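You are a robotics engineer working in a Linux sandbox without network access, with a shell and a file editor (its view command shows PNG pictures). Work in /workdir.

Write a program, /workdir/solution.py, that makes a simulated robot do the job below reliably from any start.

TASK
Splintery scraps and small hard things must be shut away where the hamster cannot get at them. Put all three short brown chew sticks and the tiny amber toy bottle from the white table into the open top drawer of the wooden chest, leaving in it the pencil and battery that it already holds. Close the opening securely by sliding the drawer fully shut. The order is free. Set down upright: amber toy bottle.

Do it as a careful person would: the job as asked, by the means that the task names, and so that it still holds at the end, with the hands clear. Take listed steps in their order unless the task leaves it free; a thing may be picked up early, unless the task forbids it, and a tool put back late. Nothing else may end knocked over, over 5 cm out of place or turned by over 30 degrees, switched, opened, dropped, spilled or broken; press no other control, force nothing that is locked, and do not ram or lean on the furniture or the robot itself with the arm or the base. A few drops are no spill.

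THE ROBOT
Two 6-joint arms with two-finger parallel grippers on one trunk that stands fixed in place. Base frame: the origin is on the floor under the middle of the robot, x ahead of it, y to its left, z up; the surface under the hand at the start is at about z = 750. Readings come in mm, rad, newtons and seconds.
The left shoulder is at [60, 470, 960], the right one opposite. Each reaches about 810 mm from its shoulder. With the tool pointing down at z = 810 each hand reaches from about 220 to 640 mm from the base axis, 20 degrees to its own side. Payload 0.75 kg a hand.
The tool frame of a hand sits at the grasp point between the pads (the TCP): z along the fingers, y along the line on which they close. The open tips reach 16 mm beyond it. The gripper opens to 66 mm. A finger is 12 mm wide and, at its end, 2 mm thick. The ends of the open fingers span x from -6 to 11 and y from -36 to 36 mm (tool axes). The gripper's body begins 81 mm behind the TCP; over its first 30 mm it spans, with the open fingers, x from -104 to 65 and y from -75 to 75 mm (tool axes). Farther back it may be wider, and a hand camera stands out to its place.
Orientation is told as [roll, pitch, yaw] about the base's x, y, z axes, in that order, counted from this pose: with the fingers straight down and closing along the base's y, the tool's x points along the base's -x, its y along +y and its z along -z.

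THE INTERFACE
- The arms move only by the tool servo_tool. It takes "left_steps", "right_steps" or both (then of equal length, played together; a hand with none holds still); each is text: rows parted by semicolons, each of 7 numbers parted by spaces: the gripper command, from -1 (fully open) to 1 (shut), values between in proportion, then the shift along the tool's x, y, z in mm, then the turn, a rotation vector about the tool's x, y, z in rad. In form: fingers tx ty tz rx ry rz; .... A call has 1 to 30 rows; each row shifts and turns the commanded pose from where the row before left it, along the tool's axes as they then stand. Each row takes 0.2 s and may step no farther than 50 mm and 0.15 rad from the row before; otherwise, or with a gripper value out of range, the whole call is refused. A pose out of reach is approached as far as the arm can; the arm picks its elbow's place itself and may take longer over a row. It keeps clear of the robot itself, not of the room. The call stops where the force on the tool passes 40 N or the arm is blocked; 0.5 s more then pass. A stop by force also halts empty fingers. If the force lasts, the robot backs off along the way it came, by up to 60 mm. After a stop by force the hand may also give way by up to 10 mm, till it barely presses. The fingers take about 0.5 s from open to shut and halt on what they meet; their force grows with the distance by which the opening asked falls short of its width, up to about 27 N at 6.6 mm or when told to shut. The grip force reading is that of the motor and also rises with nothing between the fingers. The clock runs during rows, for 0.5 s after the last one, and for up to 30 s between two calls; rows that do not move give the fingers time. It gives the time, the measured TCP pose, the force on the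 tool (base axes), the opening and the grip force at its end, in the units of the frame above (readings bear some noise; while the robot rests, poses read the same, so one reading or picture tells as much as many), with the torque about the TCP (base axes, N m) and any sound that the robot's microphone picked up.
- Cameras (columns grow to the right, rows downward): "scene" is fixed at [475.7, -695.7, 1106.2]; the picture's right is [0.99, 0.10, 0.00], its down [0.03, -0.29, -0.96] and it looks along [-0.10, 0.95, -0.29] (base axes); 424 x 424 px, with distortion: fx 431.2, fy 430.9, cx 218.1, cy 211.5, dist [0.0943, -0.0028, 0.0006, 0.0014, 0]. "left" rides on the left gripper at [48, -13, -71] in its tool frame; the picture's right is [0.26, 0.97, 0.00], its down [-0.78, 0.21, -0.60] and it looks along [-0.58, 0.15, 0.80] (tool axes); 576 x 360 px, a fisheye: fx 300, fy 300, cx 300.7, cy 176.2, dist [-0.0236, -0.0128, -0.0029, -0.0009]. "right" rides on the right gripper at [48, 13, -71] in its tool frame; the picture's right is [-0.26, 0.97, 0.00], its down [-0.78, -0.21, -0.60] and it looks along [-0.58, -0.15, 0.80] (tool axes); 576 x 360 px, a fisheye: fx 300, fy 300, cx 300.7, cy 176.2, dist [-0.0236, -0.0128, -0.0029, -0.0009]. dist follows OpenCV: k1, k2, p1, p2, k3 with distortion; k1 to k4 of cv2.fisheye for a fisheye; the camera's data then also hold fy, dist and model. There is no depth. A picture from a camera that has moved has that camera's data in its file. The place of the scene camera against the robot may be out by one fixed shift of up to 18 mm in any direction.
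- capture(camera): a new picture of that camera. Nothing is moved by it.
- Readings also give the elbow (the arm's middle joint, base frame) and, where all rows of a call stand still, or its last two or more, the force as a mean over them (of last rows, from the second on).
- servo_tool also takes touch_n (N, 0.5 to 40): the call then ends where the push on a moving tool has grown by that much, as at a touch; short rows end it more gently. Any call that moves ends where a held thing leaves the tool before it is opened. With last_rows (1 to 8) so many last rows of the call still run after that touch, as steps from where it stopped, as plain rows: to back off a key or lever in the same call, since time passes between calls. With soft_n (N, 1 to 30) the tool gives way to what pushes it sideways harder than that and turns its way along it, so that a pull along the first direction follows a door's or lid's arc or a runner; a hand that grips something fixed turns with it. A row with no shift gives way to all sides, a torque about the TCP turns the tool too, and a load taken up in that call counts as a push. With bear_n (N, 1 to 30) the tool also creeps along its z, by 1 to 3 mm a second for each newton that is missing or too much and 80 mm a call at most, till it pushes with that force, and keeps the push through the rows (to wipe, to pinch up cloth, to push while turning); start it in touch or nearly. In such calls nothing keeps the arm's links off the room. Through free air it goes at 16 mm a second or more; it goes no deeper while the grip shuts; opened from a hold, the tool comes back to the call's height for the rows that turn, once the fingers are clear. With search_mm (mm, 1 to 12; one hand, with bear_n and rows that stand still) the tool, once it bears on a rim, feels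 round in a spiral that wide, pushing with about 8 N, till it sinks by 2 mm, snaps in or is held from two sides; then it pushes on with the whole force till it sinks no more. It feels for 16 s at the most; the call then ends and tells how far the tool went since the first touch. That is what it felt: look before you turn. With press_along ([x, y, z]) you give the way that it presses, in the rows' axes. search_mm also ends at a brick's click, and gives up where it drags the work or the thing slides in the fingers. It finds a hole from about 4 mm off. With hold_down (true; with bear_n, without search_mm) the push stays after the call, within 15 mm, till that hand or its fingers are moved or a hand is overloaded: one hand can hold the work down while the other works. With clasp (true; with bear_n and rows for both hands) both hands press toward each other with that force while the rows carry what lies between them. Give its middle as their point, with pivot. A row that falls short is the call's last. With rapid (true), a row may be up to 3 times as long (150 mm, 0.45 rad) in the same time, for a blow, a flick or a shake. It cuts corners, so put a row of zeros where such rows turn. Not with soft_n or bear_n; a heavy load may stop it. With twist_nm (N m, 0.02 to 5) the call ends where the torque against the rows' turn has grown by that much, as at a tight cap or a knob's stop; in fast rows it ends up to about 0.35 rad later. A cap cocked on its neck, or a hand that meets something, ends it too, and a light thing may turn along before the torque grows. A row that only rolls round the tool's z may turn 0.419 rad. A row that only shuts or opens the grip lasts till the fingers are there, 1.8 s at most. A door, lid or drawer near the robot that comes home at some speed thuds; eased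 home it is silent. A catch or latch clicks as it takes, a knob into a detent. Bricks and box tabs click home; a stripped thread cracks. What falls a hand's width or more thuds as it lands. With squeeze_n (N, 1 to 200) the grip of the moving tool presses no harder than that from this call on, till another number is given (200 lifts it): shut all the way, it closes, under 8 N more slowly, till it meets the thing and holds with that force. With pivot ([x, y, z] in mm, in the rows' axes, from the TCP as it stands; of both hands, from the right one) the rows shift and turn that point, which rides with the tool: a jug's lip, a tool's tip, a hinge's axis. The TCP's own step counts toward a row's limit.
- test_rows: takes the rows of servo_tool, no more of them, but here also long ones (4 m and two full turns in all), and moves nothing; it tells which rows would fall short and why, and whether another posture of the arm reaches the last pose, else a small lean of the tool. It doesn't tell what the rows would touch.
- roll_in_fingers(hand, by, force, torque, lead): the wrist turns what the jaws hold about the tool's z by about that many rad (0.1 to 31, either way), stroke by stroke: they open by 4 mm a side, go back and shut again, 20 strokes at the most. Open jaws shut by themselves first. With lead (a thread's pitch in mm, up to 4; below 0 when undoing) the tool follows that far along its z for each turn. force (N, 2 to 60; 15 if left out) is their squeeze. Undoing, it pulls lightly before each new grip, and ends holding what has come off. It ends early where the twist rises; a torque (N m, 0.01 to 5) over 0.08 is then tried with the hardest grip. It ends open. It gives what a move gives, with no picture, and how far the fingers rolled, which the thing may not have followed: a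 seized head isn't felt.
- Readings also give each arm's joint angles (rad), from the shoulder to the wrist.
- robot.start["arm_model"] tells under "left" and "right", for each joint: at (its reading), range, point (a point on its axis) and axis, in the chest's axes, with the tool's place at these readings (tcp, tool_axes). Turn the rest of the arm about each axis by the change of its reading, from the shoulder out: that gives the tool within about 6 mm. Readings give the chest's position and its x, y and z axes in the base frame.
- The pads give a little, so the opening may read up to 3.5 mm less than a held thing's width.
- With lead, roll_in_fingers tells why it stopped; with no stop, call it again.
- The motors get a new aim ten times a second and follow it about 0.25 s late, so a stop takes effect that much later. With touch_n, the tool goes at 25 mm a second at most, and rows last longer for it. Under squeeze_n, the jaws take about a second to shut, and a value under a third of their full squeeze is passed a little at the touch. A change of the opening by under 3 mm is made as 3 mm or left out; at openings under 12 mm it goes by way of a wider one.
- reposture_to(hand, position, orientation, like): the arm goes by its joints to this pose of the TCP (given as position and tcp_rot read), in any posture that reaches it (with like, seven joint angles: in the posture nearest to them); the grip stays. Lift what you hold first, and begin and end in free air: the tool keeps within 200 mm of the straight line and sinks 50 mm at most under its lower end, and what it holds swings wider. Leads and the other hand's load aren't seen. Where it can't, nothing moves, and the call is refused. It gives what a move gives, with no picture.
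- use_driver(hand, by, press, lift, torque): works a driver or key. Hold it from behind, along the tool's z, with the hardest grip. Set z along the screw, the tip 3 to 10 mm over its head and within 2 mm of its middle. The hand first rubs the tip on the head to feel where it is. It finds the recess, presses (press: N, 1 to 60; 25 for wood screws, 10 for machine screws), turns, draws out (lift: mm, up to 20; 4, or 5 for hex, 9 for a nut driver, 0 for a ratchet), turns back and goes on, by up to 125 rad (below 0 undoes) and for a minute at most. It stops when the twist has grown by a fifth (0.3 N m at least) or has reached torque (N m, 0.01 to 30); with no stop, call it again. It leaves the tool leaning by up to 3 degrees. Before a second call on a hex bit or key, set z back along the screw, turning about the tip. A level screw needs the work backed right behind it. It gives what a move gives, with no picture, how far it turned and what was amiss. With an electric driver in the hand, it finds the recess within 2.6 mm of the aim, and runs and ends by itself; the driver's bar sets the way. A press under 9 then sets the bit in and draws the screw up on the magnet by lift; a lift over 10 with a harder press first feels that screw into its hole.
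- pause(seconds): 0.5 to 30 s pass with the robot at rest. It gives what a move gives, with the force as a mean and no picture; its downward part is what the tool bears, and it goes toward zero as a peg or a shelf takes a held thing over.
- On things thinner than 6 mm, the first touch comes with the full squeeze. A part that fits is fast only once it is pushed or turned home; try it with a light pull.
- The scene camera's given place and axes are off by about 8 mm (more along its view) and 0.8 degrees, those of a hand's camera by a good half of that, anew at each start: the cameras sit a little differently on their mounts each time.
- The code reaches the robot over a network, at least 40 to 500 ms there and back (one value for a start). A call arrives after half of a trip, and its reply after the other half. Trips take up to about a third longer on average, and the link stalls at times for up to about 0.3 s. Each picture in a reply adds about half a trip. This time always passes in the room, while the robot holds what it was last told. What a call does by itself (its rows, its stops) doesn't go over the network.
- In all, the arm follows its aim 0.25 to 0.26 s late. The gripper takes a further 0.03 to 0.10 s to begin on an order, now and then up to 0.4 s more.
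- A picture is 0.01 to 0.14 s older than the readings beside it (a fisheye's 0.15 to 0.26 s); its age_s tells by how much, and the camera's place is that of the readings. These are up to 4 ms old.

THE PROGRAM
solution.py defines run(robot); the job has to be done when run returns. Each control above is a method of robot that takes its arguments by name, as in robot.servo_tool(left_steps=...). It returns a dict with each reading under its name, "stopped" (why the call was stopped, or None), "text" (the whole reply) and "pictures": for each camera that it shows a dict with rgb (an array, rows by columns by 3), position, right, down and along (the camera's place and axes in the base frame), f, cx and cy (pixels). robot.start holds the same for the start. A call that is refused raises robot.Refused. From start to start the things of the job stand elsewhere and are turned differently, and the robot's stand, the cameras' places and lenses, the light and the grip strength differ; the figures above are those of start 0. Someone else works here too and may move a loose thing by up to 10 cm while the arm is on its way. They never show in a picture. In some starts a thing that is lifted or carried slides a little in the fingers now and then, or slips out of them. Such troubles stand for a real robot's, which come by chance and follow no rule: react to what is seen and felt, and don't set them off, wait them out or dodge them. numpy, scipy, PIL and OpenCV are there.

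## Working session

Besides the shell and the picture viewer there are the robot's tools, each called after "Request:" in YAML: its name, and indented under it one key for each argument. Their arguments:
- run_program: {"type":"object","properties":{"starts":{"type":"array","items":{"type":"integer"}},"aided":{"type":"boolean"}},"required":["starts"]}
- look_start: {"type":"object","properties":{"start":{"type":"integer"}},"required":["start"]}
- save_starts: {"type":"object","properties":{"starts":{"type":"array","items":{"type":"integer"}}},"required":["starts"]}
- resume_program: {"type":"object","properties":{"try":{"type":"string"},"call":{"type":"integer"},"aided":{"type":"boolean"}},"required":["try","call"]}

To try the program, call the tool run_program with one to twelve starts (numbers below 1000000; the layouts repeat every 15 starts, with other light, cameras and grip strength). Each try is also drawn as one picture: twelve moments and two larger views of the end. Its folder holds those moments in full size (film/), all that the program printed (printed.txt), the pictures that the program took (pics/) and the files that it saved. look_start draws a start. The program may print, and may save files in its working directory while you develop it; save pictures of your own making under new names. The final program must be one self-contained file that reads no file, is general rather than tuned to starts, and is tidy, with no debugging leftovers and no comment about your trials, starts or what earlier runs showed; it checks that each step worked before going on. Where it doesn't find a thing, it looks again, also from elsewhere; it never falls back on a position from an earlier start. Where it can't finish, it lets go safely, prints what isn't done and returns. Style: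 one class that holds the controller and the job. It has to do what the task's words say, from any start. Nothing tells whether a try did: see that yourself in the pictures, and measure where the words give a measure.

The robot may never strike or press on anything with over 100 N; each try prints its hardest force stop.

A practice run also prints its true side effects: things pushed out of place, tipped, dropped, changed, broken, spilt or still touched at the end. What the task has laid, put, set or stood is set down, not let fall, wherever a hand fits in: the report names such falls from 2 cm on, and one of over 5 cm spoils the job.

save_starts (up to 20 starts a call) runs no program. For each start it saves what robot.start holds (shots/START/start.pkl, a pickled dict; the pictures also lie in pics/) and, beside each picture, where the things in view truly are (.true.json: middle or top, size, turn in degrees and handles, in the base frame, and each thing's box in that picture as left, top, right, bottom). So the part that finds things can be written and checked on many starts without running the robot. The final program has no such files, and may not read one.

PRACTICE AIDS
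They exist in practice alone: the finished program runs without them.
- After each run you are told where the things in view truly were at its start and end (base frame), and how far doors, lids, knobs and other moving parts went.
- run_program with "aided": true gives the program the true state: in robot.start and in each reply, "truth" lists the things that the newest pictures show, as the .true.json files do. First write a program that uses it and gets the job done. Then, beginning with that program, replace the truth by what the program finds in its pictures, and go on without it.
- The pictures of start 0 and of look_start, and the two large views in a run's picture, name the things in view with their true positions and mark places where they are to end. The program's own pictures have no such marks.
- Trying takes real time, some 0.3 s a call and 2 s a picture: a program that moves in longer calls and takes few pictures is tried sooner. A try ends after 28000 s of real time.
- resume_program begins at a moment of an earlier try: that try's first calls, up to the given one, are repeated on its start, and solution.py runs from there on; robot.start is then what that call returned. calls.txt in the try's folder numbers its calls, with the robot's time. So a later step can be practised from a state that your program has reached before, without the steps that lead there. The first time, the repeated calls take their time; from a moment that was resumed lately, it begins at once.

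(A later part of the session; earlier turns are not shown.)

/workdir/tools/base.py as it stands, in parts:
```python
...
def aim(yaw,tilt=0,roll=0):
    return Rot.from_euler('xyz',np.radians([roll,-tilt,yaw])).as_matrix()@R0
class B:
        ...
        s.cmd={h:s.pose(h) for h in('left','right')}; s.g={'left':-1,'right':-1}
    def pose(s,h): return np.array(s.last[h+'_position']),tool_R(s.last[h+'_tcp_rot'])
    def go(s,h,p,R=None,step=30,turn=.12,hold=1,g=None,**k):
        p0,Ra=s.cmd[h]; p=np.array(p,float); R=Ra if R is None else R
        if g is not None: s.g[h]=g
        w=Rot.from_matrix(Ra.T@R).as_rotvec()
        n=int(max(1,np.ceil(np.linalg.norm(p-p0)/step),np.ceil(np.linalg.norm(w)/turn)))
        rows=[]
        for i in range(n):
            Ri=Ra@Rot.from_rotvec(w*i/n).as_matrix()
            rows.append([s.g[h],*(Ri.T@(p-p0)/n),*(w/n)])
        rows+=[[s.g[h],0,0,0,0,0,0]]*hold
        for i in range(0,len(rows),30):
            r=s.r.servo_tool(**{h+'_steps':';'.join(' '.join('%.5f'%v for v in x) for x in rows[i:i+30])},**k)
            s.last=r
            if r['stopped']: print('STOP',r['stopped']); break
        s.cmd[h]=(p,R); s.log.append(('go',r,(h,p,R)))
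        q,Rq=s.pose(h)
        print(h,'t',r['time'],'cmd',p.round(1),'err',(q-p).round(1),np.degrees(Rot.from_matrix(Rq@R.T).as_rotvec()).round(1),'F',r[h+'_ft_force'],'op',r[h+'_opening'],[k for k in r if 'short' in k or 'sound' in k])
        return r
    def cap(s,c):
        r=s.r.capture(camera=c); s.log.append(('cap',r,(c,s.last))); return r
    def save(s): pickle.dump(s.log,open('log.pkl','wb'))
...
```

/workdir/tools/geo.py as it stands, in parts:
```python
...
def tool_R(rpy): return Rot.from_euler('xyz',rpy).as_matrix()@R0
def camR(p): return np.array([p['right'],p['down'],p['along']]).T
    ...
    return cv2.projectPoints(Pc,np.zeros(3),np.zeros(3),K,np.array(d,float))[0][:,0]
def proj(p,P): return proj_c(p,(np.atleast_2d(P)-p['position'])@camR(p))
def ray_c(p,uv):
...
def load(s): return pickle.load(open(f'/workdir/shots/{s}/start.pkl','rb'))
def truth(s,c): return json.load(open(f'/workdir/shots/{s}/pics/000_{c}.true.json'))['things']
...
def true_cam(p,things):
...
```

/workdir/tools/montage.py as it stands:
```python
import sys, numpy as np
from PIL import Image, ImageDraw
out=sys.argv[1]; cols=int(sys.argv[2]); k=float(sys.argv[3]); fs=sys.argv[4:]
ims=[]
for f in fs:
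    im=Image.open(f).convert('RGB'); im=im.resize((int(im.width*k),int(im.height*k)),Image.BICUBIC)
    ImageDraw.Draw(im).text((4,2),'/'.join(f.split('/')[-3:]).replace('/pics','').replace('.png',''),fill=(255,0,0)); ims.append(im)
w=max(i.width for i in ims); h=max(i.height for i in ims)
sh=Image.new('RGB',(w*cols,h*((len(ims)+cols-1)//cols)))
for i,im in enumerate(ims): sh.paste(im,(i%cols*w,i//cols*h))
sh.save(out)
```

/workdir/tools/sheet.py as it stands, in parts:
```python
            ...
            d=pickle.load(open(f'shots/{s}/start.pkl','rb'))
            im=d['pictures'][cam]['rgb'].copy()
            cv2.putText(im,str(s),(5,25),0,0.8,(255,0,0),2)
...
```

View /workdir/view/a.png

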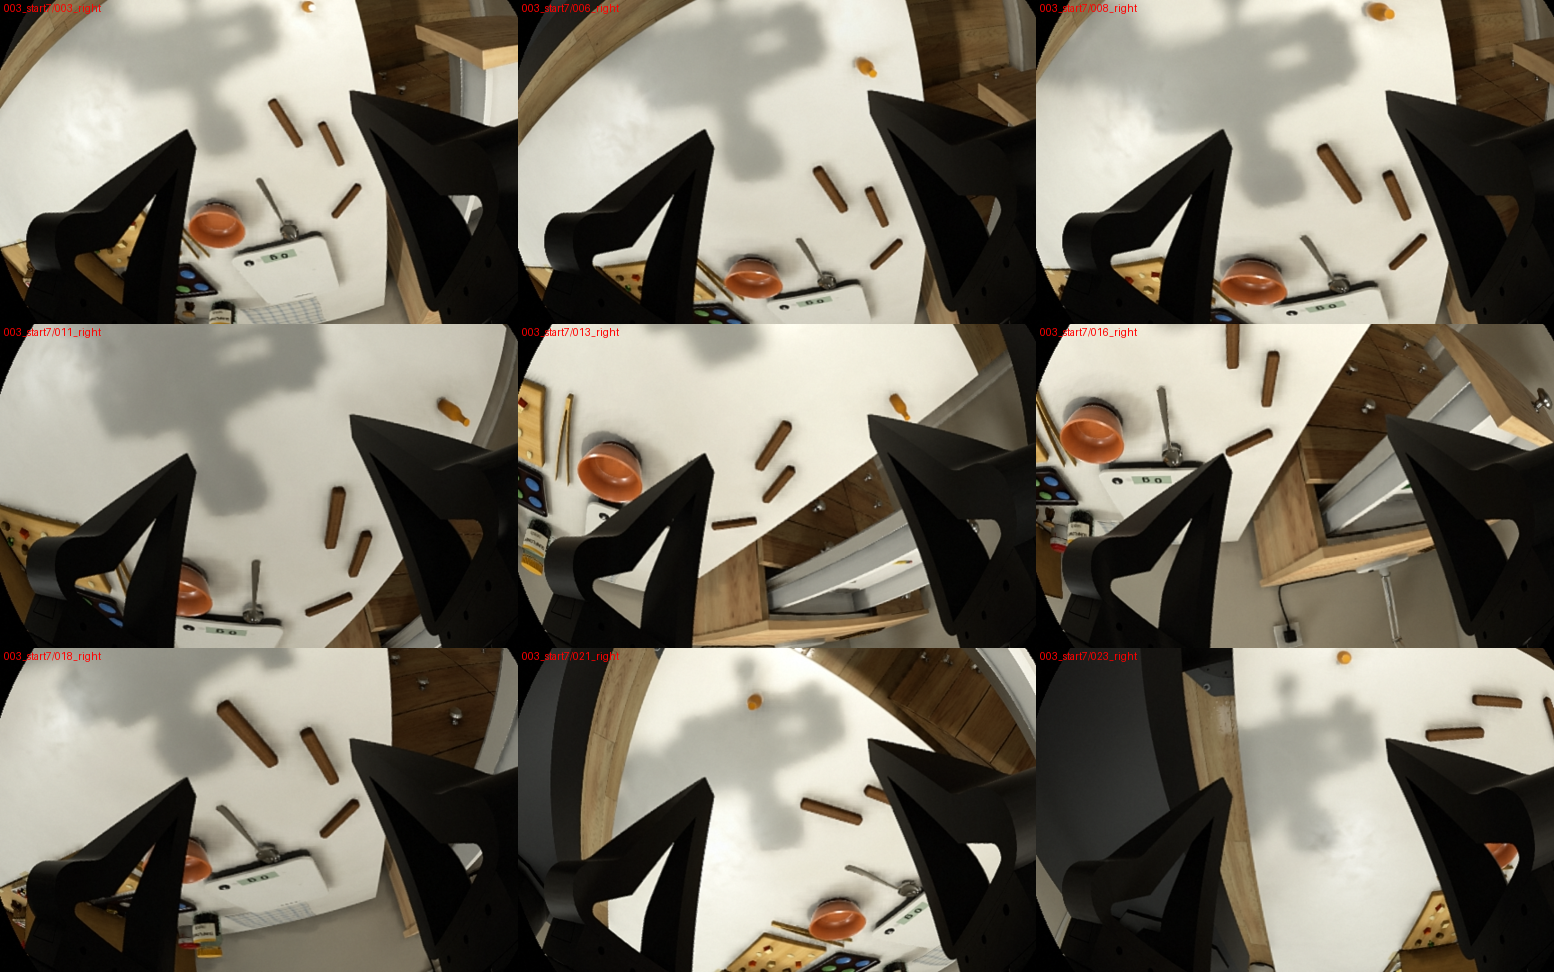

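Request:
save_starts:
  starts: [20,21,22,23,24,25,26,27,28,29,30,31,32,33,34,35,36,37,38,39]

```text
shots/20: start.pkl, pics/000_scene.true.json, pics/000_right.true.json, pics/000_left.true.json
shots/21: start.pkl, pics/000_scene.true.json, pics/000_right.true.json, pics/000_left.true.json
shots/22: start.pkl, pics/000_scene.true.json, pics/000_right.true.json, pics/000_left.true.json
shots/23: start.pkl, pics/000_scene.true.json, pics/000_right.true.json, pics/000_left.true.json
shots/24: start.pkl, pics/000_scene.true.json, pics/000_right.true.json, pics/000_left.true.json
shots/25: start.pkl, pics/000_scene.true.json, pics/000_right.true.json, pics/000_left.true.json
shots/26: start.pkl, pics/000_scene.true.json, pics/000_right.true.json, pics/000_left.true.json
shots/27: start.pkl, pics/000_scene.true.json, pics/000_right.true.json, pics/000_left.true.json
shots/28: start.pkl, pics/000_scene.true.json, pics/000_right.true.json, pics/000_left.true.json
shots/29: start.pkl, pics/000_scene.true.json, pics/000_right.true.json, pics/000_left.true.json
shots/30: start.pkl, pics/000_scene.true.json, pics/000_right.true.json, pics/000_left.true.json
shots/31: start.pkl, pics/000_scene.true.json, pics/000_right.true.json, pics/000_left.true.json
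shots/32: start.pkl, pics/000_scene.true.json, pics/000_right.true.json, pics/000_left.true.json
shots/33: start.pkl, pics/000_scene.true.json, pics/000_right.true.json, pics/000_left.true.json
shots/34: start.pkl, pics/000_scene.true.json, pics/000_right.true.json, pics/000_left.true.json
shots/35: start.pkl, pics/000_scene.true.json, pics/000_right.true.json, pics/000_left.true.json
shots/36: start.pkl, pics/000_scene.true.json, pics/000_right.true.json, pics/000_left.true.json
shots/37: start.pkl, pics/000_scene.true.json, pics/000_right.true.json, pics/000_left.true.json
shots/38: start.pkl, pics/000_scene.true.json, pics/000_right.true.json, pics/000_left.true.json
shots/39: start.pkl, pics/000_scene.true.json, pics/000_right.true.json, pics/000_left.true.json
```

Request:
save_starts:
  starts: [40,41,42,43,44,45,46,47,48,49,50,51,52,53,54,55,56,57,58,59]

```text
shots/40: start.pkl, pics/000_scene.true.json, pics/000_right.true.json, pics/000_left.true.json
shots/41: start.pkl, pics/000_scene.true.json, pics/000_right.true.json, pics/000_left.true.json
shots/42: start.pkl, pics/000_scene.true.json, pics/000_right.true.json, pics/000_left.true.json
shots/43: start.pkl, pics/000_scene.true.json, pics/000_right.true.json, pics/000_left.true.json
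shots/44: start.pkl, pics/000_scene.true.json, pics/000_right.true.json, pics/000_left.true.json
shots/45: start.pkl, pics/000_scene.true.json, pics/000_right.true.json, pics/000_left.true.json
shots/46: start.pkl, pics/000_scene.true.json, pics/000_right.true.json, pics/000_left.true.json
shots/47: start.pkl, pics/000_scene.true.json, pics/000_right.true.json, pics/000_left.true.json
shots/48: start.pkl, pics/000_scene.true.json, pics/000_right.true.json, pics/000_left.true.json
shots/49: start.pkl, pics/000_scene.true.json, pics/000_right.true.json, pics/000_left.true.json
shots/50: start.pkl, pics/000_scene.true.json, pics/000_right.true.json, pics/000_left.true.json
shots/51: start.pkl, pics/000_scene.true.json, pics/000_right.true.json, pics/000_left.true.json
shots/52: start.pkl, pics/000_scene.true.json, pics/000_right.true.json, pics/000_left.true.json
shots/53: start.pkl, pics/000_scene.true.json, pics/000_right.true.json, pics/000_left.true.json
shots/54: start.pkl, pics/000_scene.true.json, pics/000_right.true.json, pics/000_left.true.json
shots/55: start.pkl, pics/000_scene.true.json, pics/000_right.true.json, pics/000_left.true.json
shots/56: start.pkl, pics/000_scene.true.json, pics/000_right.true.json, pics/000_left.true.json
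shots/57: start.pkl, pics/000_scene.true.json, pics/000_right.true.json, pics/000_left.true.json
shots/58: start.pkl, pics/000_scene.true.json, pics/000_right.true.json, pics/000_left.true.json
shots/59: start.pkl, pics/000_scene.true.json, pics/000_right.true.json, pics/000_left.true.json
```

```bash
cd /workdir && python3 - <<'E'
import sys; sys.path.insert(0,'/workdir/tools')
from geo import *
from PIL import Image
np.set_printoptions(precision=1,suppress=True,linewidth=200)
W=[];D=[]
for s in range(60):
    d=load(s)
    T={t['name']+str(t.get('centre')) for t in truth(s,'scene') if t['name'] in('chew stick','amber toy bottle')}
    if s<15: globals()['L%d'%s]=T
    elif T!=globals()['L%d'%(s%15)]: print('layout differs',s,T)
    for h in('right','left'):
        p=d['pictures'][h]; pos,R,f,n=true_cam(p,truth(s,h))
        if n<5: continue
        Rt=tool_R(d[h+'_tcp_rot']); t=np.array(d[h+'_position']); dR=R@camR(p).T
        w=np.degrees(Rot.from_matrix(dR).as_rotvec()); W.append(w); D.append(pos+dR@(t-p['position'])-t)
        if s<6: print(s,h,n,'rms %.2f'%np.sqrt(np.mean(f**2)),'dcam',pos-p['position'],'dtcp',D[-1],'w',w)
W=np.array(W);D=np.array(D);print(len(W),'w',W.mean(0),W.std(0),abs(W).max(0),'d',D.mean(0),D.std(0),abs(D).max(0))
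ims=[]
for s in range(20,60):
    im=cv2.resize(load(s)['pictures']['right']['rgb'],None,fx=.4,fy=.4,interpolation=cv2.INTER_AREA); cv2.putText(im,str(s),(2,14),0,0.5,(255,0,0),1); ims.append(im)
Image.fromarray(np.vstack([np.hstack(ims[i:i+7]) for i in range(0,35,7)])).save('view/a.png')
E
```

```text
0 right 7 rms 7.80 dcam [-7.4  8.   5.9] dtcp [-2.9  8.5  9.1] w [-1.4 -3.2  2.6]
0 left 8 rms 12.83 dcam [ -9.1 -20.5   9.3] dtcp [ -8.2 -16.   10.7] w [ 2.2 -1.1  2.2]
1 right 7 rms 9.14 dcam [-4.3 12.  14.9] dtcp [-2.4 10.6 16.6] w [-0.2 -1.8 -1.4]
1 left 5 rms 14.63 dcam [ 1.4 -6.4  3.4] dtcp [ 0.  -6.7  2.5] w [-1.5  0.8  1.9]
2 right 6 rms 3.50 dcam [ 6.   8.2 -2.3] dtcp [ 7.2  7.9 -1.4] w [-0.9 -0.8  0.9]
3 right 6 rms 3.68 dcam [4.8 3.  9.1] dtcp [ 1.6 -0.8  7.9] w [-1.2  1.9 -2.8]
3 left 6 rms 12.07 dcam [-6.8  0.2 -3.9] dtcp [-6.8  1.9 -3.6] w [-1.2 -0.8  3.9]
4 right 8 rms 13.50 dcam [-9.  -2.5 -1.7] dtcp [-3.   1.1  2.1] w [-1.2 -4.   5.8]
4 left 6 rms 11.67 dcam [-16.4 -33.3  -1.3] dtcp [-12.8 -23.2   4.2] w [ 6.9 -3.7  2.2]
5 right 10 rms 8.44 dcam [5.5 0.6 2.9] dtcp [ 6.9 -0.3  3.9] w [ 0.6 -1.5 -1.9]
5 left 7 rms 15.13 dcam [-0.9  2.7  1.2] dtcp [-0.2  1.9  1.5] w [ 0.2 -0.3 -1.4]
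110 w [ 0.2 -1.7  0.4] [2.1 2.7 2.5] [ 7.5 10.8  6.6] d [-6.1 -0.9  1.3] [12.2  9.6  7.8] [69.2 38.5 25. ]
```

View /workdir/view/a.png

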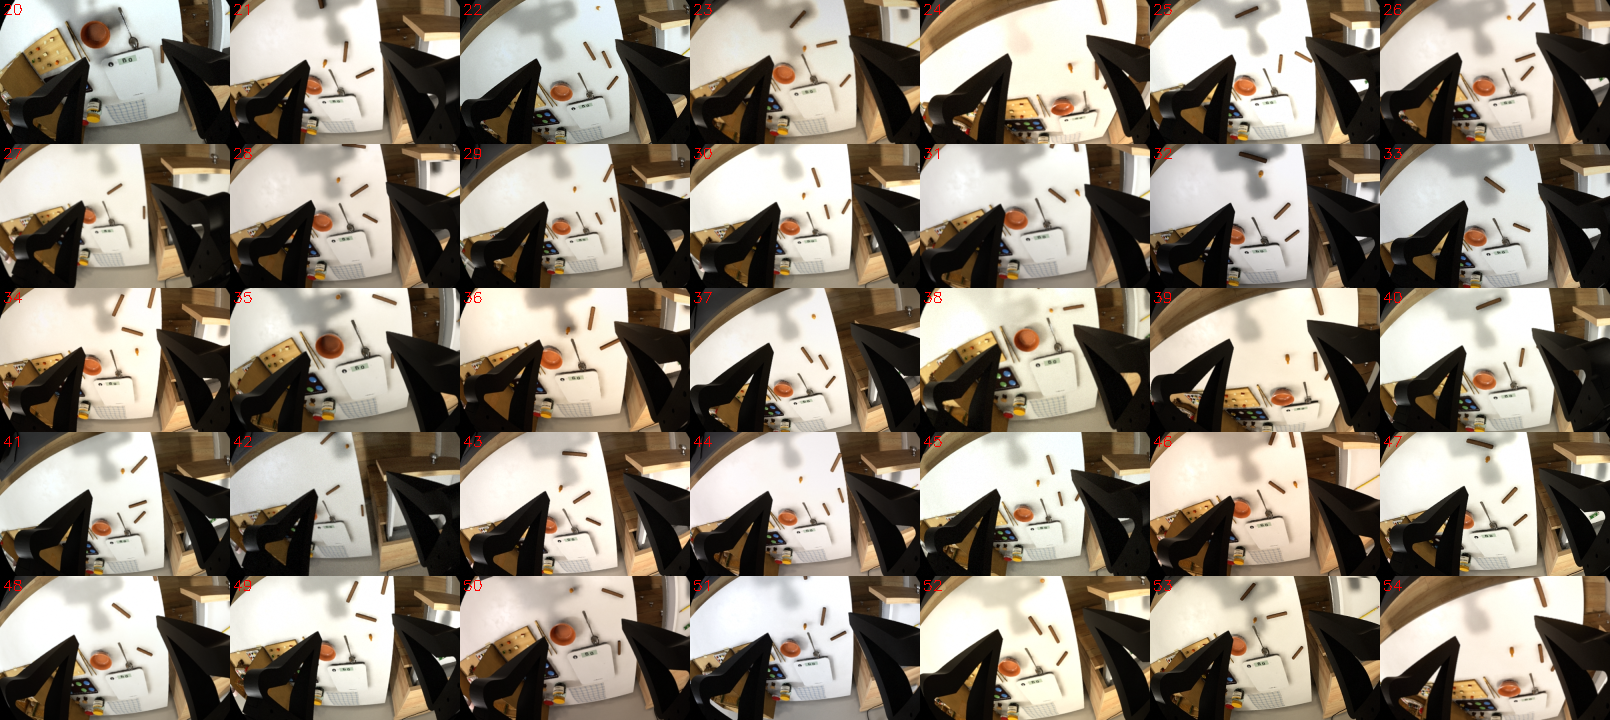

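```bash
cd /workdir && sed -i "s/        print(h,'t',r/        say(h,'t',r/; s/print('STOP'/say('STOP'/" tools/base.py && cat >> tools/base.py <<'E'
def say(*a):
    with open('say.txt','a') as f: print(*a,file=f)
E
cat > exp.py <<'E'
def run(robot):
    b=B(robot)
    things=robot.start['truth']
    bot=np.array([t for t in things if 'bottle' in t['name']][0]['centre'])
    b.go('left',[330,400,1000],aim(0))
    h='right'
    for g in (1,0,-1):
        b.go(h,b.cmd[h][0],g=g,hold=0); b.cap(h)
    R=aim(20)
    for z in (900,850,815,790):
        b.go(h,[bot[0],bot[1],z],R,hold=2); b.cap(h)
    b.cap('scene')
    r=b.go(h,[bot[0],bot[1],745],R,hold=0,step=3,touch_n=6); say(r['text'])
    b.cap(h)
    p,Rm=b.pose(h); b.cmd[h]=(p,R)
    b.go(h,p,hold=1)
    b.go(h,p+[0,0,3],hold=1)
    b.cap(h)
    r=b.go(h,p+[0,0,3],g=1,hold=0,squeeze_n=10); say(r['text'])
    b.cap(h)
    b.go(h,p+[0,0,40],hold=1,step=10); b.cap(h); b.cap('scene')
    say([t for t in b.last['truth'] if 'bottle' in t['name']])
    r=b.go(h,p+[0,0,-15],hold=0,step=3,touch_n=6); say(r['text'])
    p,Rm=b.pose(h); b.cmd[h]=(p,R)
    b.go(h,p,g=-0.2,hold=1); b.cap(h)
    b.go(h,p+[0,0,50],hold=1,step=10); b.cap(h)
    say([t for t in b.last['truth'] if 'bottle' in t['name']])
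    b.save()
E
cat tools/base.py exp.py > solution.py
```

```text
(no output)
```

Request:
run_program:
  starts: [7]
  aided: true

```text
start 7: the program ran to its end; ended at 36 s after 31 calls; force stops 0; side effects: toy bottle tipped; picture: runs/006_start7/film.png
truly, at the start (base frame, mm): chew stick middle [444.0, -116.0, 755.0], turned -168.0 degrees; top right craft chest drawer inside top [573.0, 256.0, 790.0], turned -90.0 degrees; chew stick middle [600.0, -68.0, 755.0], turned -44.0 degrees; chew stick middle [492.0, -70.0, 755.0], turned -170.0 degrees; amber toy bottle middle [321.0, -55.0, 766.0], turned 84.0 degrees; top right craft chest drawer middle [519.0, 256.0, 805.0], slid to 340.0 (shut 0.0, open 343.0); pencil middle [544.0, 259.0, 794.0], turned -73.0 degrees; feed bowl middle [560.0, -260.0, 767.0], turned -90.0 degrees; teaspoon middle [580.0, -170.0, 757.0], turned 5.0 degrees; aa battery middle [645.0, 244.0, 797.0], turned -70.0 degrees; bamboo feeding tongs middle [571.0, -340.0, 754.0], turned -90.0 degrees; tongs arm middle [572.0, -329.0, 754.0], turned to -0.0 degrees (shut 0.0, open 8.0); apple piece middle [523.0, -403.0, 767.0], turned 72.0 degrees; kitchen scale tare button middle [674.0, -255.0, 769.0], slid to -0.0 (shut 0.0, open 2.0); pumpkin seed middle [573.0, -411.0, 763.0], turned -7.0 degrees
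truly, at the end (base frame, mm): chew stick middle [444.0, -116.0, 755.0], turned -168.0 degrees; top right craft chest drawer inside top [573.0, 256.0, 790.0], turned -90.0 degrees; chew stick middle [600.0, -68.0, 755.0], turned -44.0 degrees; chew stick middle [492.0, -70.0, 755.0], turned -170.0 degrees; amber toy bottle middle [323.0, -32.0, 756.0], turned -15.0 degrees; top right craft chest drawer middle [519.0, 256.0, 805.0], slid to 340.0 (shut 0.0, open 343.0); teaspoon middle [580.0, -170.0, 757.0], turned 5.0 degrees; pencil middle [544.0, 259.0, 794.0], turned -73.0 degrees; feed bowl middle [560.0, -260.0, 767.0], turned -90.0 degrees; bamboo feeding tongs middle [571.0, -340.0, 754.0], turned -90.0 degrees; tongs arm middle [572.0, -329.0, 754.0], turned to -0.0 degrees (shut 0.0, open 8.0); aa battery middle [645.0, 244.0, 797.0], turned -70.0 degrees; apple piece middle [523.0, -403.0, 767.0], turned 72.0 degrees; pumpkin seed middle [520.0, -438.0, 763.0], turned -54.0 degrees; pumpkin seed middle [573.0, -411.0, 763.0], turned -7.0 degrees
truly, parts that move: top right craft chest drawer slides from 0 (shut) to 343 (open) mm: 340 at the start, 340 to 340 on the way, 340 at the end; tongs arm turns from 0 (shut) to 8 (open) degrees: -0 at the start, -0 to -0 on the way, -0 at the end; kitchen scale tare button slides from 0 (shut) to 2 (open) mm: -0 at the start, -0 to -0 on the way, -0 at the end
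```

```bash
cd /workdir && grep -v -E "^left_|^chest|elbow|allow|torque" runs/006_start7/say.txt | cut -c1-300; python3 tools/montage.py view/a.png 3 0.9 $(ls runs/006_start7/pics/*right.png | sed -n '2,3p;6,9p;11,13p')
```

```text
left t 2.3 cmd [ 330.  400. 1000.] err [ 1.2  1.  -5.1] [-0.2  0.9  0.1] F [12.7, -3.7, 3.0] op 66.0 []
right t 3.7 cmd [ 337.5 -107.5  984.8] err [-0.1  0.   0.2] [-0.1 -0.   0.1] F [-4.8, -5.7, -2.9] op 0.0 []
right t 5.3 cmd [ 337.5 -107.5  984.8] err [ 0.  -0.1  0.3] [-0.1 -0.   0.1] F [-4.1, -5.0, -2.8] op 33.0 []
right t 6.9 cmd [ 337.5 -107.5  984.8] err [ 0.  -0.1  0.4] [-0.1 -0.   0.1] F [-1.1, -1.9, -2.5] op 66.0 []
right t 9.3 cmd [321. -55. 900.] err [0.6 0.2 6.5] [ 0.4 -0.5 -0.4] F [-3.5, -7.5, 2.6] op 66.0 []
right t 11.4 cmd [321. -55. 850.] err [1.7 2.1 7.3] [ 0.7 -0.7 -0.3] F [1.8, 1.7, 6.3] op 66.0 []
right t 13.4 cmd [321. -55. 815.] err [2.  2.4 8.4] [ 0.8 -0.7 -0.2] F [1.0, 2.4, 4.6] op 66.0 []
right t 15.2 cmd [321. -55. 790.] err [1.9 2.9 7.6] [ 0.8 -0.7 -0.1] F [1.7, 0.6, 5.1] op 66.0 []
STOP stopped in row 11 (right hand): the force on the tool changed by as much as was asked; the commanded pose now lies on the row's line, as far along as the tool got
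right t 19.1 cmd [321. -55. 745.] err [ 0.4  0.5 23.1] [-0.2 -0.1 -0.1] F [1.2, 1.2, -0.9] op 66.0 []
time: 19.1
right_position: [321.4, -54.5, 768.1]
right_tcp_rot: [-0.003, 0.0, 0.348]
right_ft_force: [1.2, 1.2, -0.9]
right_opening: 66.0
right_grip_force: 0.0
right_joint angles: [1.011, 0.742, 0.0, 1.445, -0.003, 0.958, 0.665]
stopped in row 11 (right hand): the force on the tool changed by as much as was asked; the commanded pose now lies on the row's line, as far along as the tool got
right t 20.7 cmd [321.4 -54.5 768.1] err [0.  0.  0.1] [-0.2 -0.1 -0. ] F [2.6, 5.6, -2.8] op 66.0 []
right t 21.9 cmd [321.4 -54.5 771.1] err [-1.1 -1.7 -2.7] [-0.6  0.2 -0. ] F [-0.5, 0.9, -4.9] op 66.0 []
right t 27.1 cmd [321.4 -54.5 771.1] err [-1.1 -2.1 -2. ] [-0.7  0.3  0.3] F [1.1, 1.6, -0.4] op 10.5 []
time: 27.1
right_position: [320.3, -56.6, 769.1]
right_tcp_rot: [-0.01, 0.009, 0.354]
right_ft_force: [1.1, 1.6, -0.4]
right_mean force: [1.63, 3.0, -2.82]
right_opening: 10.5
right_grip_force: 15.4
right_joint angles: [1.011, 0.74, 0.0, 1.445, -0.003, 0.972, 0.656]
right t 29.3 cmd [321.4 -54.5 808.1] err [ -3.2  -5.6 -13.1] [-1.6  0.8  0.3] F [0.2, -0.3, -10.4] op 10.5 []
[{'name': 'amber toy bottle', 'centre': [319.0, -55.0, 793.0], 'size': [12.0, 12.0, 33.0], 'yaw': 79.0, 'tilt': 3, 'foot_top_z': [776.0, 810.0]}]
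STOP stopped in row 3 (right hand): the force on the tool changed by as much as was asked; the commanded pose now lies on the row's line, as far along as the tool got
right t 31.6 cmd [321.4 -54.5 753.1] err [-2.8 -5.  42.8] [-1.5  0.7  0.3] F [-2.1, -2.5, -0.9] op 10.5 []
time: 31.6
right_position: [318.6, -59.5, 795.9]
right_tcp_rot: [-0.02, 0.021, 0.354]
right_ft_force: [-2.1, -2.5, -0.9]
right_opening: 10.5
right_grip_force: 15.6
right_joint angles: [1.011, 0.688, 0.0, 1.44, -0.003, 1.045, 0.656]
stopped in row 3 (right hand): the force on the tool changed by as much as was asked; the commanded pose now lies on the row's line, as far along as the tool got
right t 33.0 cmd [318.6 -59.5 795.9] err [0.3 0.4 0. ] [-1.4  0.6  0.3] F [2.2, 4.6, 1.0] op 39.8 []
right t 35.4 cmd [318.6 -59.5 845.9] err [ -2.9  -4.1 -15.9] [-2.9  1.6  0.3] F [-0.2, -0.2, -9.3] op 39.8 []
[{'name': 'amber toy bottle', 'centre': [323.0, -32.0, 756.0], 'size': [12.0, 12.0, 33.0], 'yaw': -15.0, 'tilt': 90, 'foot_top_z': [750.0, 763.0]}]
```

View /workdir/view/a.png

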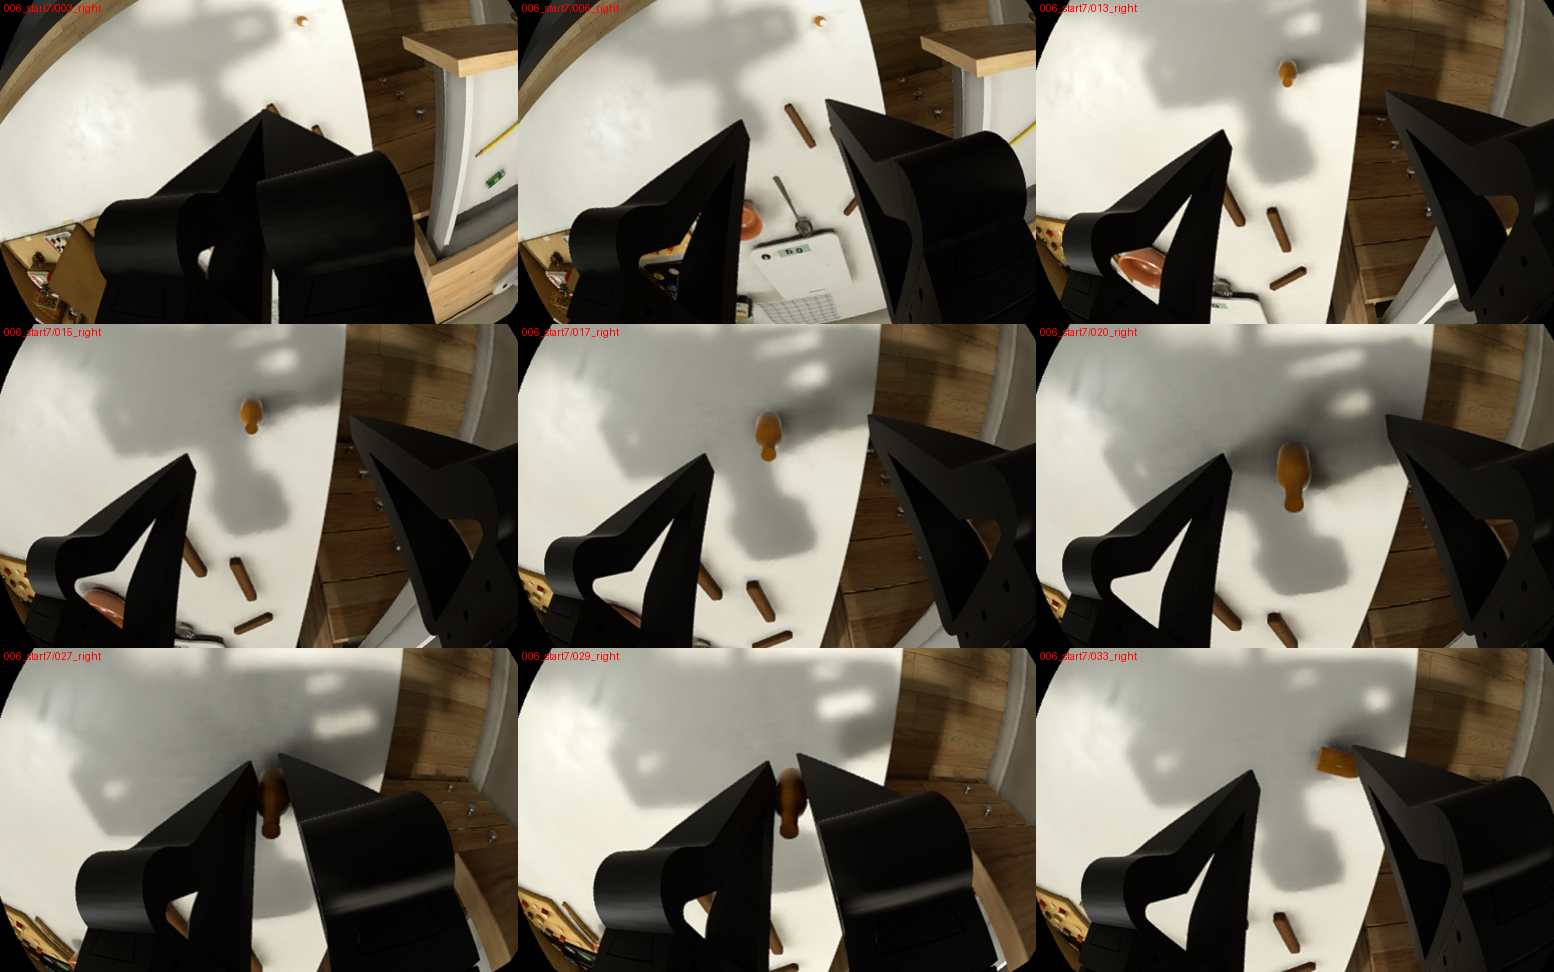

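```bash
cd /workdir && cat >> tools/geo.py <<'E'
class Kin:
    def __init__(s,start,h):
        m=start['arm_model'][h]; k=[i for i,a in enumerate(m['axis']) if np.any(a)]; s.k=k
        s.at=np.array(m['at'])[k]; s.pt=np.array(m['point'])[k]+start['chest position']; s.ax=np.array(m['axis'])[k]; s.ax/=np.linalg.norm(s.ax,axis=1,keepdims=True)
        s.p=np.array(m['tcp'])+start['chest position']; s.R=Rot.from_matrix(np.array(m['tool_axes']).T).as_matrix()
    def fk(s,q,jac=False):
        R=np.eye(3); t=np.zeros(3); A=[];P=[]
        for a,p,d in zip(s.ax,s.pt,q-s.at):
            A.append(R@a);P.append(R@p+t)
            r=Rot.from_rotvec(a*d).as_matrix(); t=R@(p-r@p)+t; R=R@r
        p=R@s.p+t
        if jac: A=np.array(A); return p,R@s.R,np.vstack([np.cross(A,p-np.array(P)).T,A.T])
        return p,R@s.R
    def ik(s,p,R,q):
        q=q.copy()
        for _ in range(20):
            a,b,J=s.fk(q,True); e=np.r_[p-a,Rot.from_matrix(R@b.T).as_rotvec()]
            q+=np.linalg.solve(J,e)
        return q
E
python3 - <<'E'
import sys; sys.path.insert(0,'/workdir/tools')
from geo import *
np.set_printoptions(precision=1,suppress=True,linewidth=200)
for f in ('003_start0','006_start7'):
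    L=pickle.load(open(f'runs/{f}/log.pkl','rb')); K=Kin(L[0][1],'right'); qp=K.at
    for k,r,e in L:
        if k!='go' or e[0]!='right' or r['stopped']: continue
        q=np.array(r['right_joint angles'])[K.k]; qc=K.ik(e[1],e[2],q); pm=np.array(r['right_position']); qm=K.ik(pm,tool_R(r['right_tcp_rot']),q)
        J=K.fk(q,True)[2]; J[:3]/=1000
        print('fk',(K.fk(q)[0]-pm),'dq',((qm-qp)*1000).round(),'err',(qm-qc)*1000,'tau',J.T@np.r_[r['right_ft_force'],r['right_wrist_torque']]); qp=qm
E
```

```text
fk [-0.2  0.4 -0.3] dq [-113.  125.  -65.   -2.  -69. -116.] err [  3.  -13.    6.5   0.    9.3  -1. ] tau [0.7 1.7 5.9 0.2 4.2 0. ]
fk [ 0.   0.  -0.1] dq [  71.  -32.  273.    1. -221.   71.] err [-4.5 21.8 -2.9  1.4  4.4 -9.1] tau [-0.5 -0.3 -5.4 -0.3 -3.4 -0.1]
fk [ 0.2  0.1 -0.2] dq [ -73.  138. -107.    0.  -53.  -71.] err [  1.8 -12.7   4.    1.6  10.1  -0.8] tau [ 0.7  1.4  5.6  0.2  3.9 -0. ]
fk [-0.   0.8  0.3] dq [-129. -118.  260.    2. -120. -653.] err [  1.9  27.6 -12.9   4.1   9.1  -1.7] tau [ 0.4 -0.  -5.3  0.1 -3.3  0. ]
fk [-0.1  0.5  0.3] dq [ -49. -206.  160.  150. -189. -664.] err [  1.9  27.9 -13.1   8.9   8.7  -7.4] tau [ 0.3  0.2 -4.6  0.3 -2.7 -0. ]
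fk [-0.  -0.1 -0.8] dq [ 147.  134. -180. -221. -260.  639.] err [ -2.4 -17.5  11.1   1.9  10.9  -2.1] tau [-0.9  0.3  4.6 -0.   3.   0.1]
fk [-0.1  0.2  0. ] dq [  82.  215. -235. -260.  322.  905.] err [ -2.8 -13.1  10.5   6.4  -4.9  -9.1] tau [-1.6  1.2  5.3  0.2  3.2  0. ]
fk [-0.2  0.2 -0.7] dq [  34.  119. -432.  330.  524.  551.] err [ -3.8  -6.5  -0.2   2.    3.8 -11.2] tau [-0.1  2.8  6.8 -0.2  4.7 -0. ]
fk [ 0.1 -0.3 -0.7] dq [  20. -258.  392.   -1. -108.  552.] err [  0.1  28.1 -10.    1.    6.2   1.2] tau [-0.5 -0.4 -5.6 -0.2 -3.8 -0.1]
fk [-0.3  0.5  0.3] dq [ -104.    12.  -135.     1.    92. -1329.] err [ 2.5 -8.4  2.8  2.  -2.1  0.2] tau [ 0.   2.1  6.1 -0.1  3.7 -0. ]
fk [ 0.1  0.2 -0.3] dq [ -55. -475.  779.    2. -288. -577.] err [ 5.3 11.8 -2.7  4.4 -0.7  4.9] tau [-0.1 -0.1 -4.2  0.1 -2.8  0.1]
fk [-0.4  0.1  0.3] dq [  51.  466. -766.    0.  280.  572.] err [ -2.2 -17.3  16.3   4.2 -10.4  -5. ] tau [-0.1  1.7  5.8 -0.   3.5 -0. ]
fk [-0.3  0.2 -0.6] dq [  0.   9. -17.  -0.   8.   0.] err [  2.2 -15.8  11.9   4.2  -7.5  -0.4] tau [0.6 2.5 6.5 0.3 3.9 0. ]
fk [ 0.5 -0.2  0.2] dq [ -2.   6. -13.   0.   6.  -2.] err [  4.2 -17.3  12.4   4.2  -6.5   1.6] tau [0.4 2.4 6.5 0.2 3.9 0. ]
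fk [0.1 0.5 0.2] dq [-5.  6. -9.  0.  2. -5.] err [  4.  -18.9  17.    4.3  -9.3   1.4] tau [-0.1  2.2  6.5  0.1  4.   0.1]
fk [ 0.1 -0.1 -0.1] dq [ -5.  11. -16.   0.   5.  -5.] err [  3.1 -15.9  14.8   4.3 -10.2   0.5] tau [0.5 2.3 6.3 0.3 3.9 0.1]
fk [ 0.1 -0.1  0.1] dq [ 0.  1.  1. -0.  1.  0.] err [-1.1 -6.9  2.3  4.3 -3.9 -3.8] tau [-0.8 -2.1 -3.1 -0.3 -1.4 -0. ]
fk [ 0.  -0.   0.2] dq [ 2.  0. 12. -1. -4.  0.] err [-3.4  1.6  0.7  3.6 -3.  -8. ] tau [-0.6 -2.3 -4.3 -0.2 -2.1 -0. ]
fk [ 0.2  0.2 -0.1] dq [ 5. -1. 14.  0. -3.  7.] err [-2.8  9.   1.4  3.6 -1.2 -5.4] tau [-0.6 -1.9 -5.  -0.1 -2.9  0. ]
fk [-0.2  0.5  0.4] dq [ 3. -1.  5.  0. -3.  3.] err [-4.4 15.6 -6.2  3.7  1.2 -7. ] tau [-0.  -1.2 -4.6  0.1 -2.8 -0. ]
fk [ 0.7 -0.6  0.1] dq [ 5. -0. 16.  1. -7.  5.] err [-4.  23.  -3.3  4.5 -1.3 -6.9] tau [-0.3 -1.3 -6.1 -0.  -4.  -0. ]
fk [-0.1  0.4 -0.2] dq [ 3. -1.  0.  0.  0.  3.] err [-5.  14.1 10.3  4.6 -6.1 -7.9] tau [-0.1  2.8  2.5 -0.   0.6 -0.1]
fk [0.3 0.2 0.6] dq [  6.  -0. -14.  -1.   3.   5.] err [-2.8  5.6  9.3  3.7 -8.6 -7.4] tau [-0.2  2.9  4.6 -0.   2.1 -0. ]
fk [-0.1 -0.1 -0.1] dq [  2.   1. -10.   1.   5.   2.] err [-4.5 -1.8 12.4  4.3 -9.3 -9.2] tau [-0.2  2.5  4.9 -0.   2.5 -0.1]
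fk [ 0.4 -0.3  0.1] dq [ 1. -0. -0.  0.  0.  1.] err [ 0.8  6.4 -1.5  4.3 -3.6 -3.9] tau [ 0.3 -1.3 -3.2  0.2 -2.   0. ]
fk [0.1 0.1 0.3] dq [-2. -1. 13. -1. -3.  0.] err [ 3.3 13.2 -2.2  3.1 -1.2  0.8] tau [ 0.4 -1.7 -5.4  0.3 -3.3  0.1]
fk [ 0.1  0.1 -0.4] dq [-6. -0. 14.  1. -5. -7.] err [ 1.3 21.  -1.5  3.9 -0.6 -1.5] tau [ 0.8 -1.  -6.   0.4 -4.2  0.1]
fk [-0.   0.6  0.4] dq [-3. -5. 13. -1. -5. -3.] err [ 2.4 23.9 -1.2  2.5 -0.8 -0.2] tau [ 0.3 -0.3 -6.   0.2 -4.4  0.1]
fk [0.7 0.  0.2] dq [-0. -1.  5. -0. -4. -0.] err [ 2.2 20.9 -3.   2.5  4.  -0.4] tau [ 0.  -1.  -5.5  0.1 -3.7  0. ]
fk [ 0.3 -0.3  0. ] dq [ 0. -0.  3. -0. -7.  0.] err [ 2.2 18.4 -6.4  2.4  5.7 -0.3] tau [ 0.3 -1.2 -5.4  0.2 -3.5  0. ]
fk [ 0.3 -0.2 -0.2] dq [ -0.  -1.  10.  -0. -12.  -0.] err [ 2.1 15.3 -3.3  2.4  2.9 -0.4] tau [ 0.1 -1.5 -5.4  0.1 -3.4  0. ]
fk [ 0.4  0.3 -0.2] dq [-1.  0.  7. -0. -7. -1.] err [ 1.5 13.1 -2.9  2.4  4.6 -1. ] tau [-0.2 -1.3 -5.2  0.  -3.2  0.1]
fk [ 0.4 -0.1 -0.9] dq [ 0. -0.  3. -0. -6.  0.] err [ 2.  10.7 -6.4  2.3  7.7 -0.5] tau [-0.1 -1.6 -4.6  0.1 -2.6  0. ]
fk [ 0.3 -0.1 -0.1] dq [ 0.  0. -1. -0.  2. -1.] err [ 0.7  0.8 -1.9 -1.2  2.7 -1.2] tau [0.1 0.8 2.3 0.1 1.2 0. ]
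fk [ 0.2  0.  -0.2] dq [-0. -0. -0. -0.  0. -0.] err [ 0.4  0.7 -2.1 -1.2  3.  -1.5] tau [0.1 0.8 2.  0.  0.9 0. ]
fk [ 0.2  0.  -0.3] dq [-0. -0. -0.  0.  0. -0.] err [ 0.4  0.7 -2.4 -1.2  3.3 -1.5] tau [-0.1  0.8  1.  -0.1  0.1 -0. ]
fk [0.3 0.1 0.3] dq [  92.  161.    7.   -2. -192. -247.] err [  0.7 -11.7  -2.6  -4.    4.6   8.9] tau [-0.6 -0.5  1.9 -0.1  2.   0.1]
fk [ 0.2 -0.5 -0.5] dq [  -0.   62.   66.    1. -136.   -1.] err [  0.6 -12.5  -4.2  -3.3  -0.1   7.9] tau [-0.3 -3.  -2.2 -0.  -0.2  0. ]
fk [ 0.4 -0.1  0.4] dq [ -0.  52.  31.   0. -84.  -2.] err [  0.3 -15.6  -2.7  -3.2   0.2   5.8] tau [ 0.1 -2.3 -1.7  0.2 -0.2  0.1]
fk [0.1 0.6 0. ] dq [  1.  46.  13.  -0. -59.  -1.] err [  1.  -14.4  -2.   -3.3  -1.7   4.7] tau [-0.6 -2.4 -1.5 -0.1  0.   0. ]
fk [-0.   0.5  0.4] dq [  0.  60.   0.  -1. -39.  -1.] err [ 1.3  1.2 -2.8 -3.9  4.1  3.6] tau [ 0.4  0.1 -1.7  0.  -1.4  0. ]
fk [0.1 0.7 0.2] dq [-0. -1.  2.  0.  8. -0.] err [ 1.2  5.9 -0.7 -3.4  5.9  3.2] tau [ 0.5  2.   0.7  0.1 -0.5 -0. ]
fk [-0.4  0.2 -0.5] dq [-1. -1. -1.  0.  4. -6.] err [ 0.6  4.8 -1.4 -3.   9.8 -2.7] tau [-0.1  0.1 -0.4  0.1 -0.1  0. ]
fk [-0.5  0.2 -0.5] dq [  0. -50.  -4.  -1.  73.   0.] err [ 0.8 23.2  7.  -3.9  1.4 -2.3] tau [-0.2  4.8  2.3  0.1 -0.3  0. ]
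fk [-0.5  0.3 -0.4] dq [-0. -1. -2. -0. -2.  0.] err [  1.3  17.  -32.5  -4.   42.1  -1.7] tau [ 0.3 -1.  -1.7 -0.  -0.6 -0. ]
fk [-0.2  0.2 -0.9] dq [  1. -56. -25.   0. 112.   0.] err [  1.9  45.6 -22.5  -3.5  35.   -1.3] tau [ 0.   4.1  2.1 -0.  -0.4  0. ]
```

```bash
cd /workdir && python3 - <<'E'
import sys; sys.path.insert(0,'/workdir/tools')
from geo import *
from PIL import Image
def crop(f,x0,y0,w,h,k,gam=1):
    im=np.array(Image.open(f).convert('RGB'))[y0:y0+h,x0:x0+w]
    im=(255*(im/255.)**gam).astype(np.uint8)
    c=cv2.resize(im,None,fx=k,fy=k,interpolation=cv2.INTER_CUBIC)
    for x in range((x0+9)//10*10,x0+w,10):
        X=int((x-x0+.5)*k); cv2.line(c,(X,0),(X,6),(255,0,0),1); cv2.putText(c,str(x),(X-12,18),0,0.35,(255,0,0),1)
    for y in range((y0+9)//10*10,y0+h,10):
        Y=int((y-y0+.5)*k); cv2.line(c,(0,Y),(6,Y),(255,0,0),1); cv2.putText(c,str(y),(8,Y+4),0,0.35,(255,0,0),1)
    return c
d='runs/006_start7/pics/'
a=np.hstack([crop(d+'020_right.png',180,120,60,100,5,.5),crop(d+'020_right.png',255,120,60,100,5),crop(d+'020_right.png',370,80,60,100,5,.5),crop(d+'029_right.png',265,110,75,100,5,.5),crop('runs/003_start7/pics/018_right.png',235,45,80,100,5)])
Image.fromarray(a).save('view/a.png')
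E
```

```text
(no output)
```

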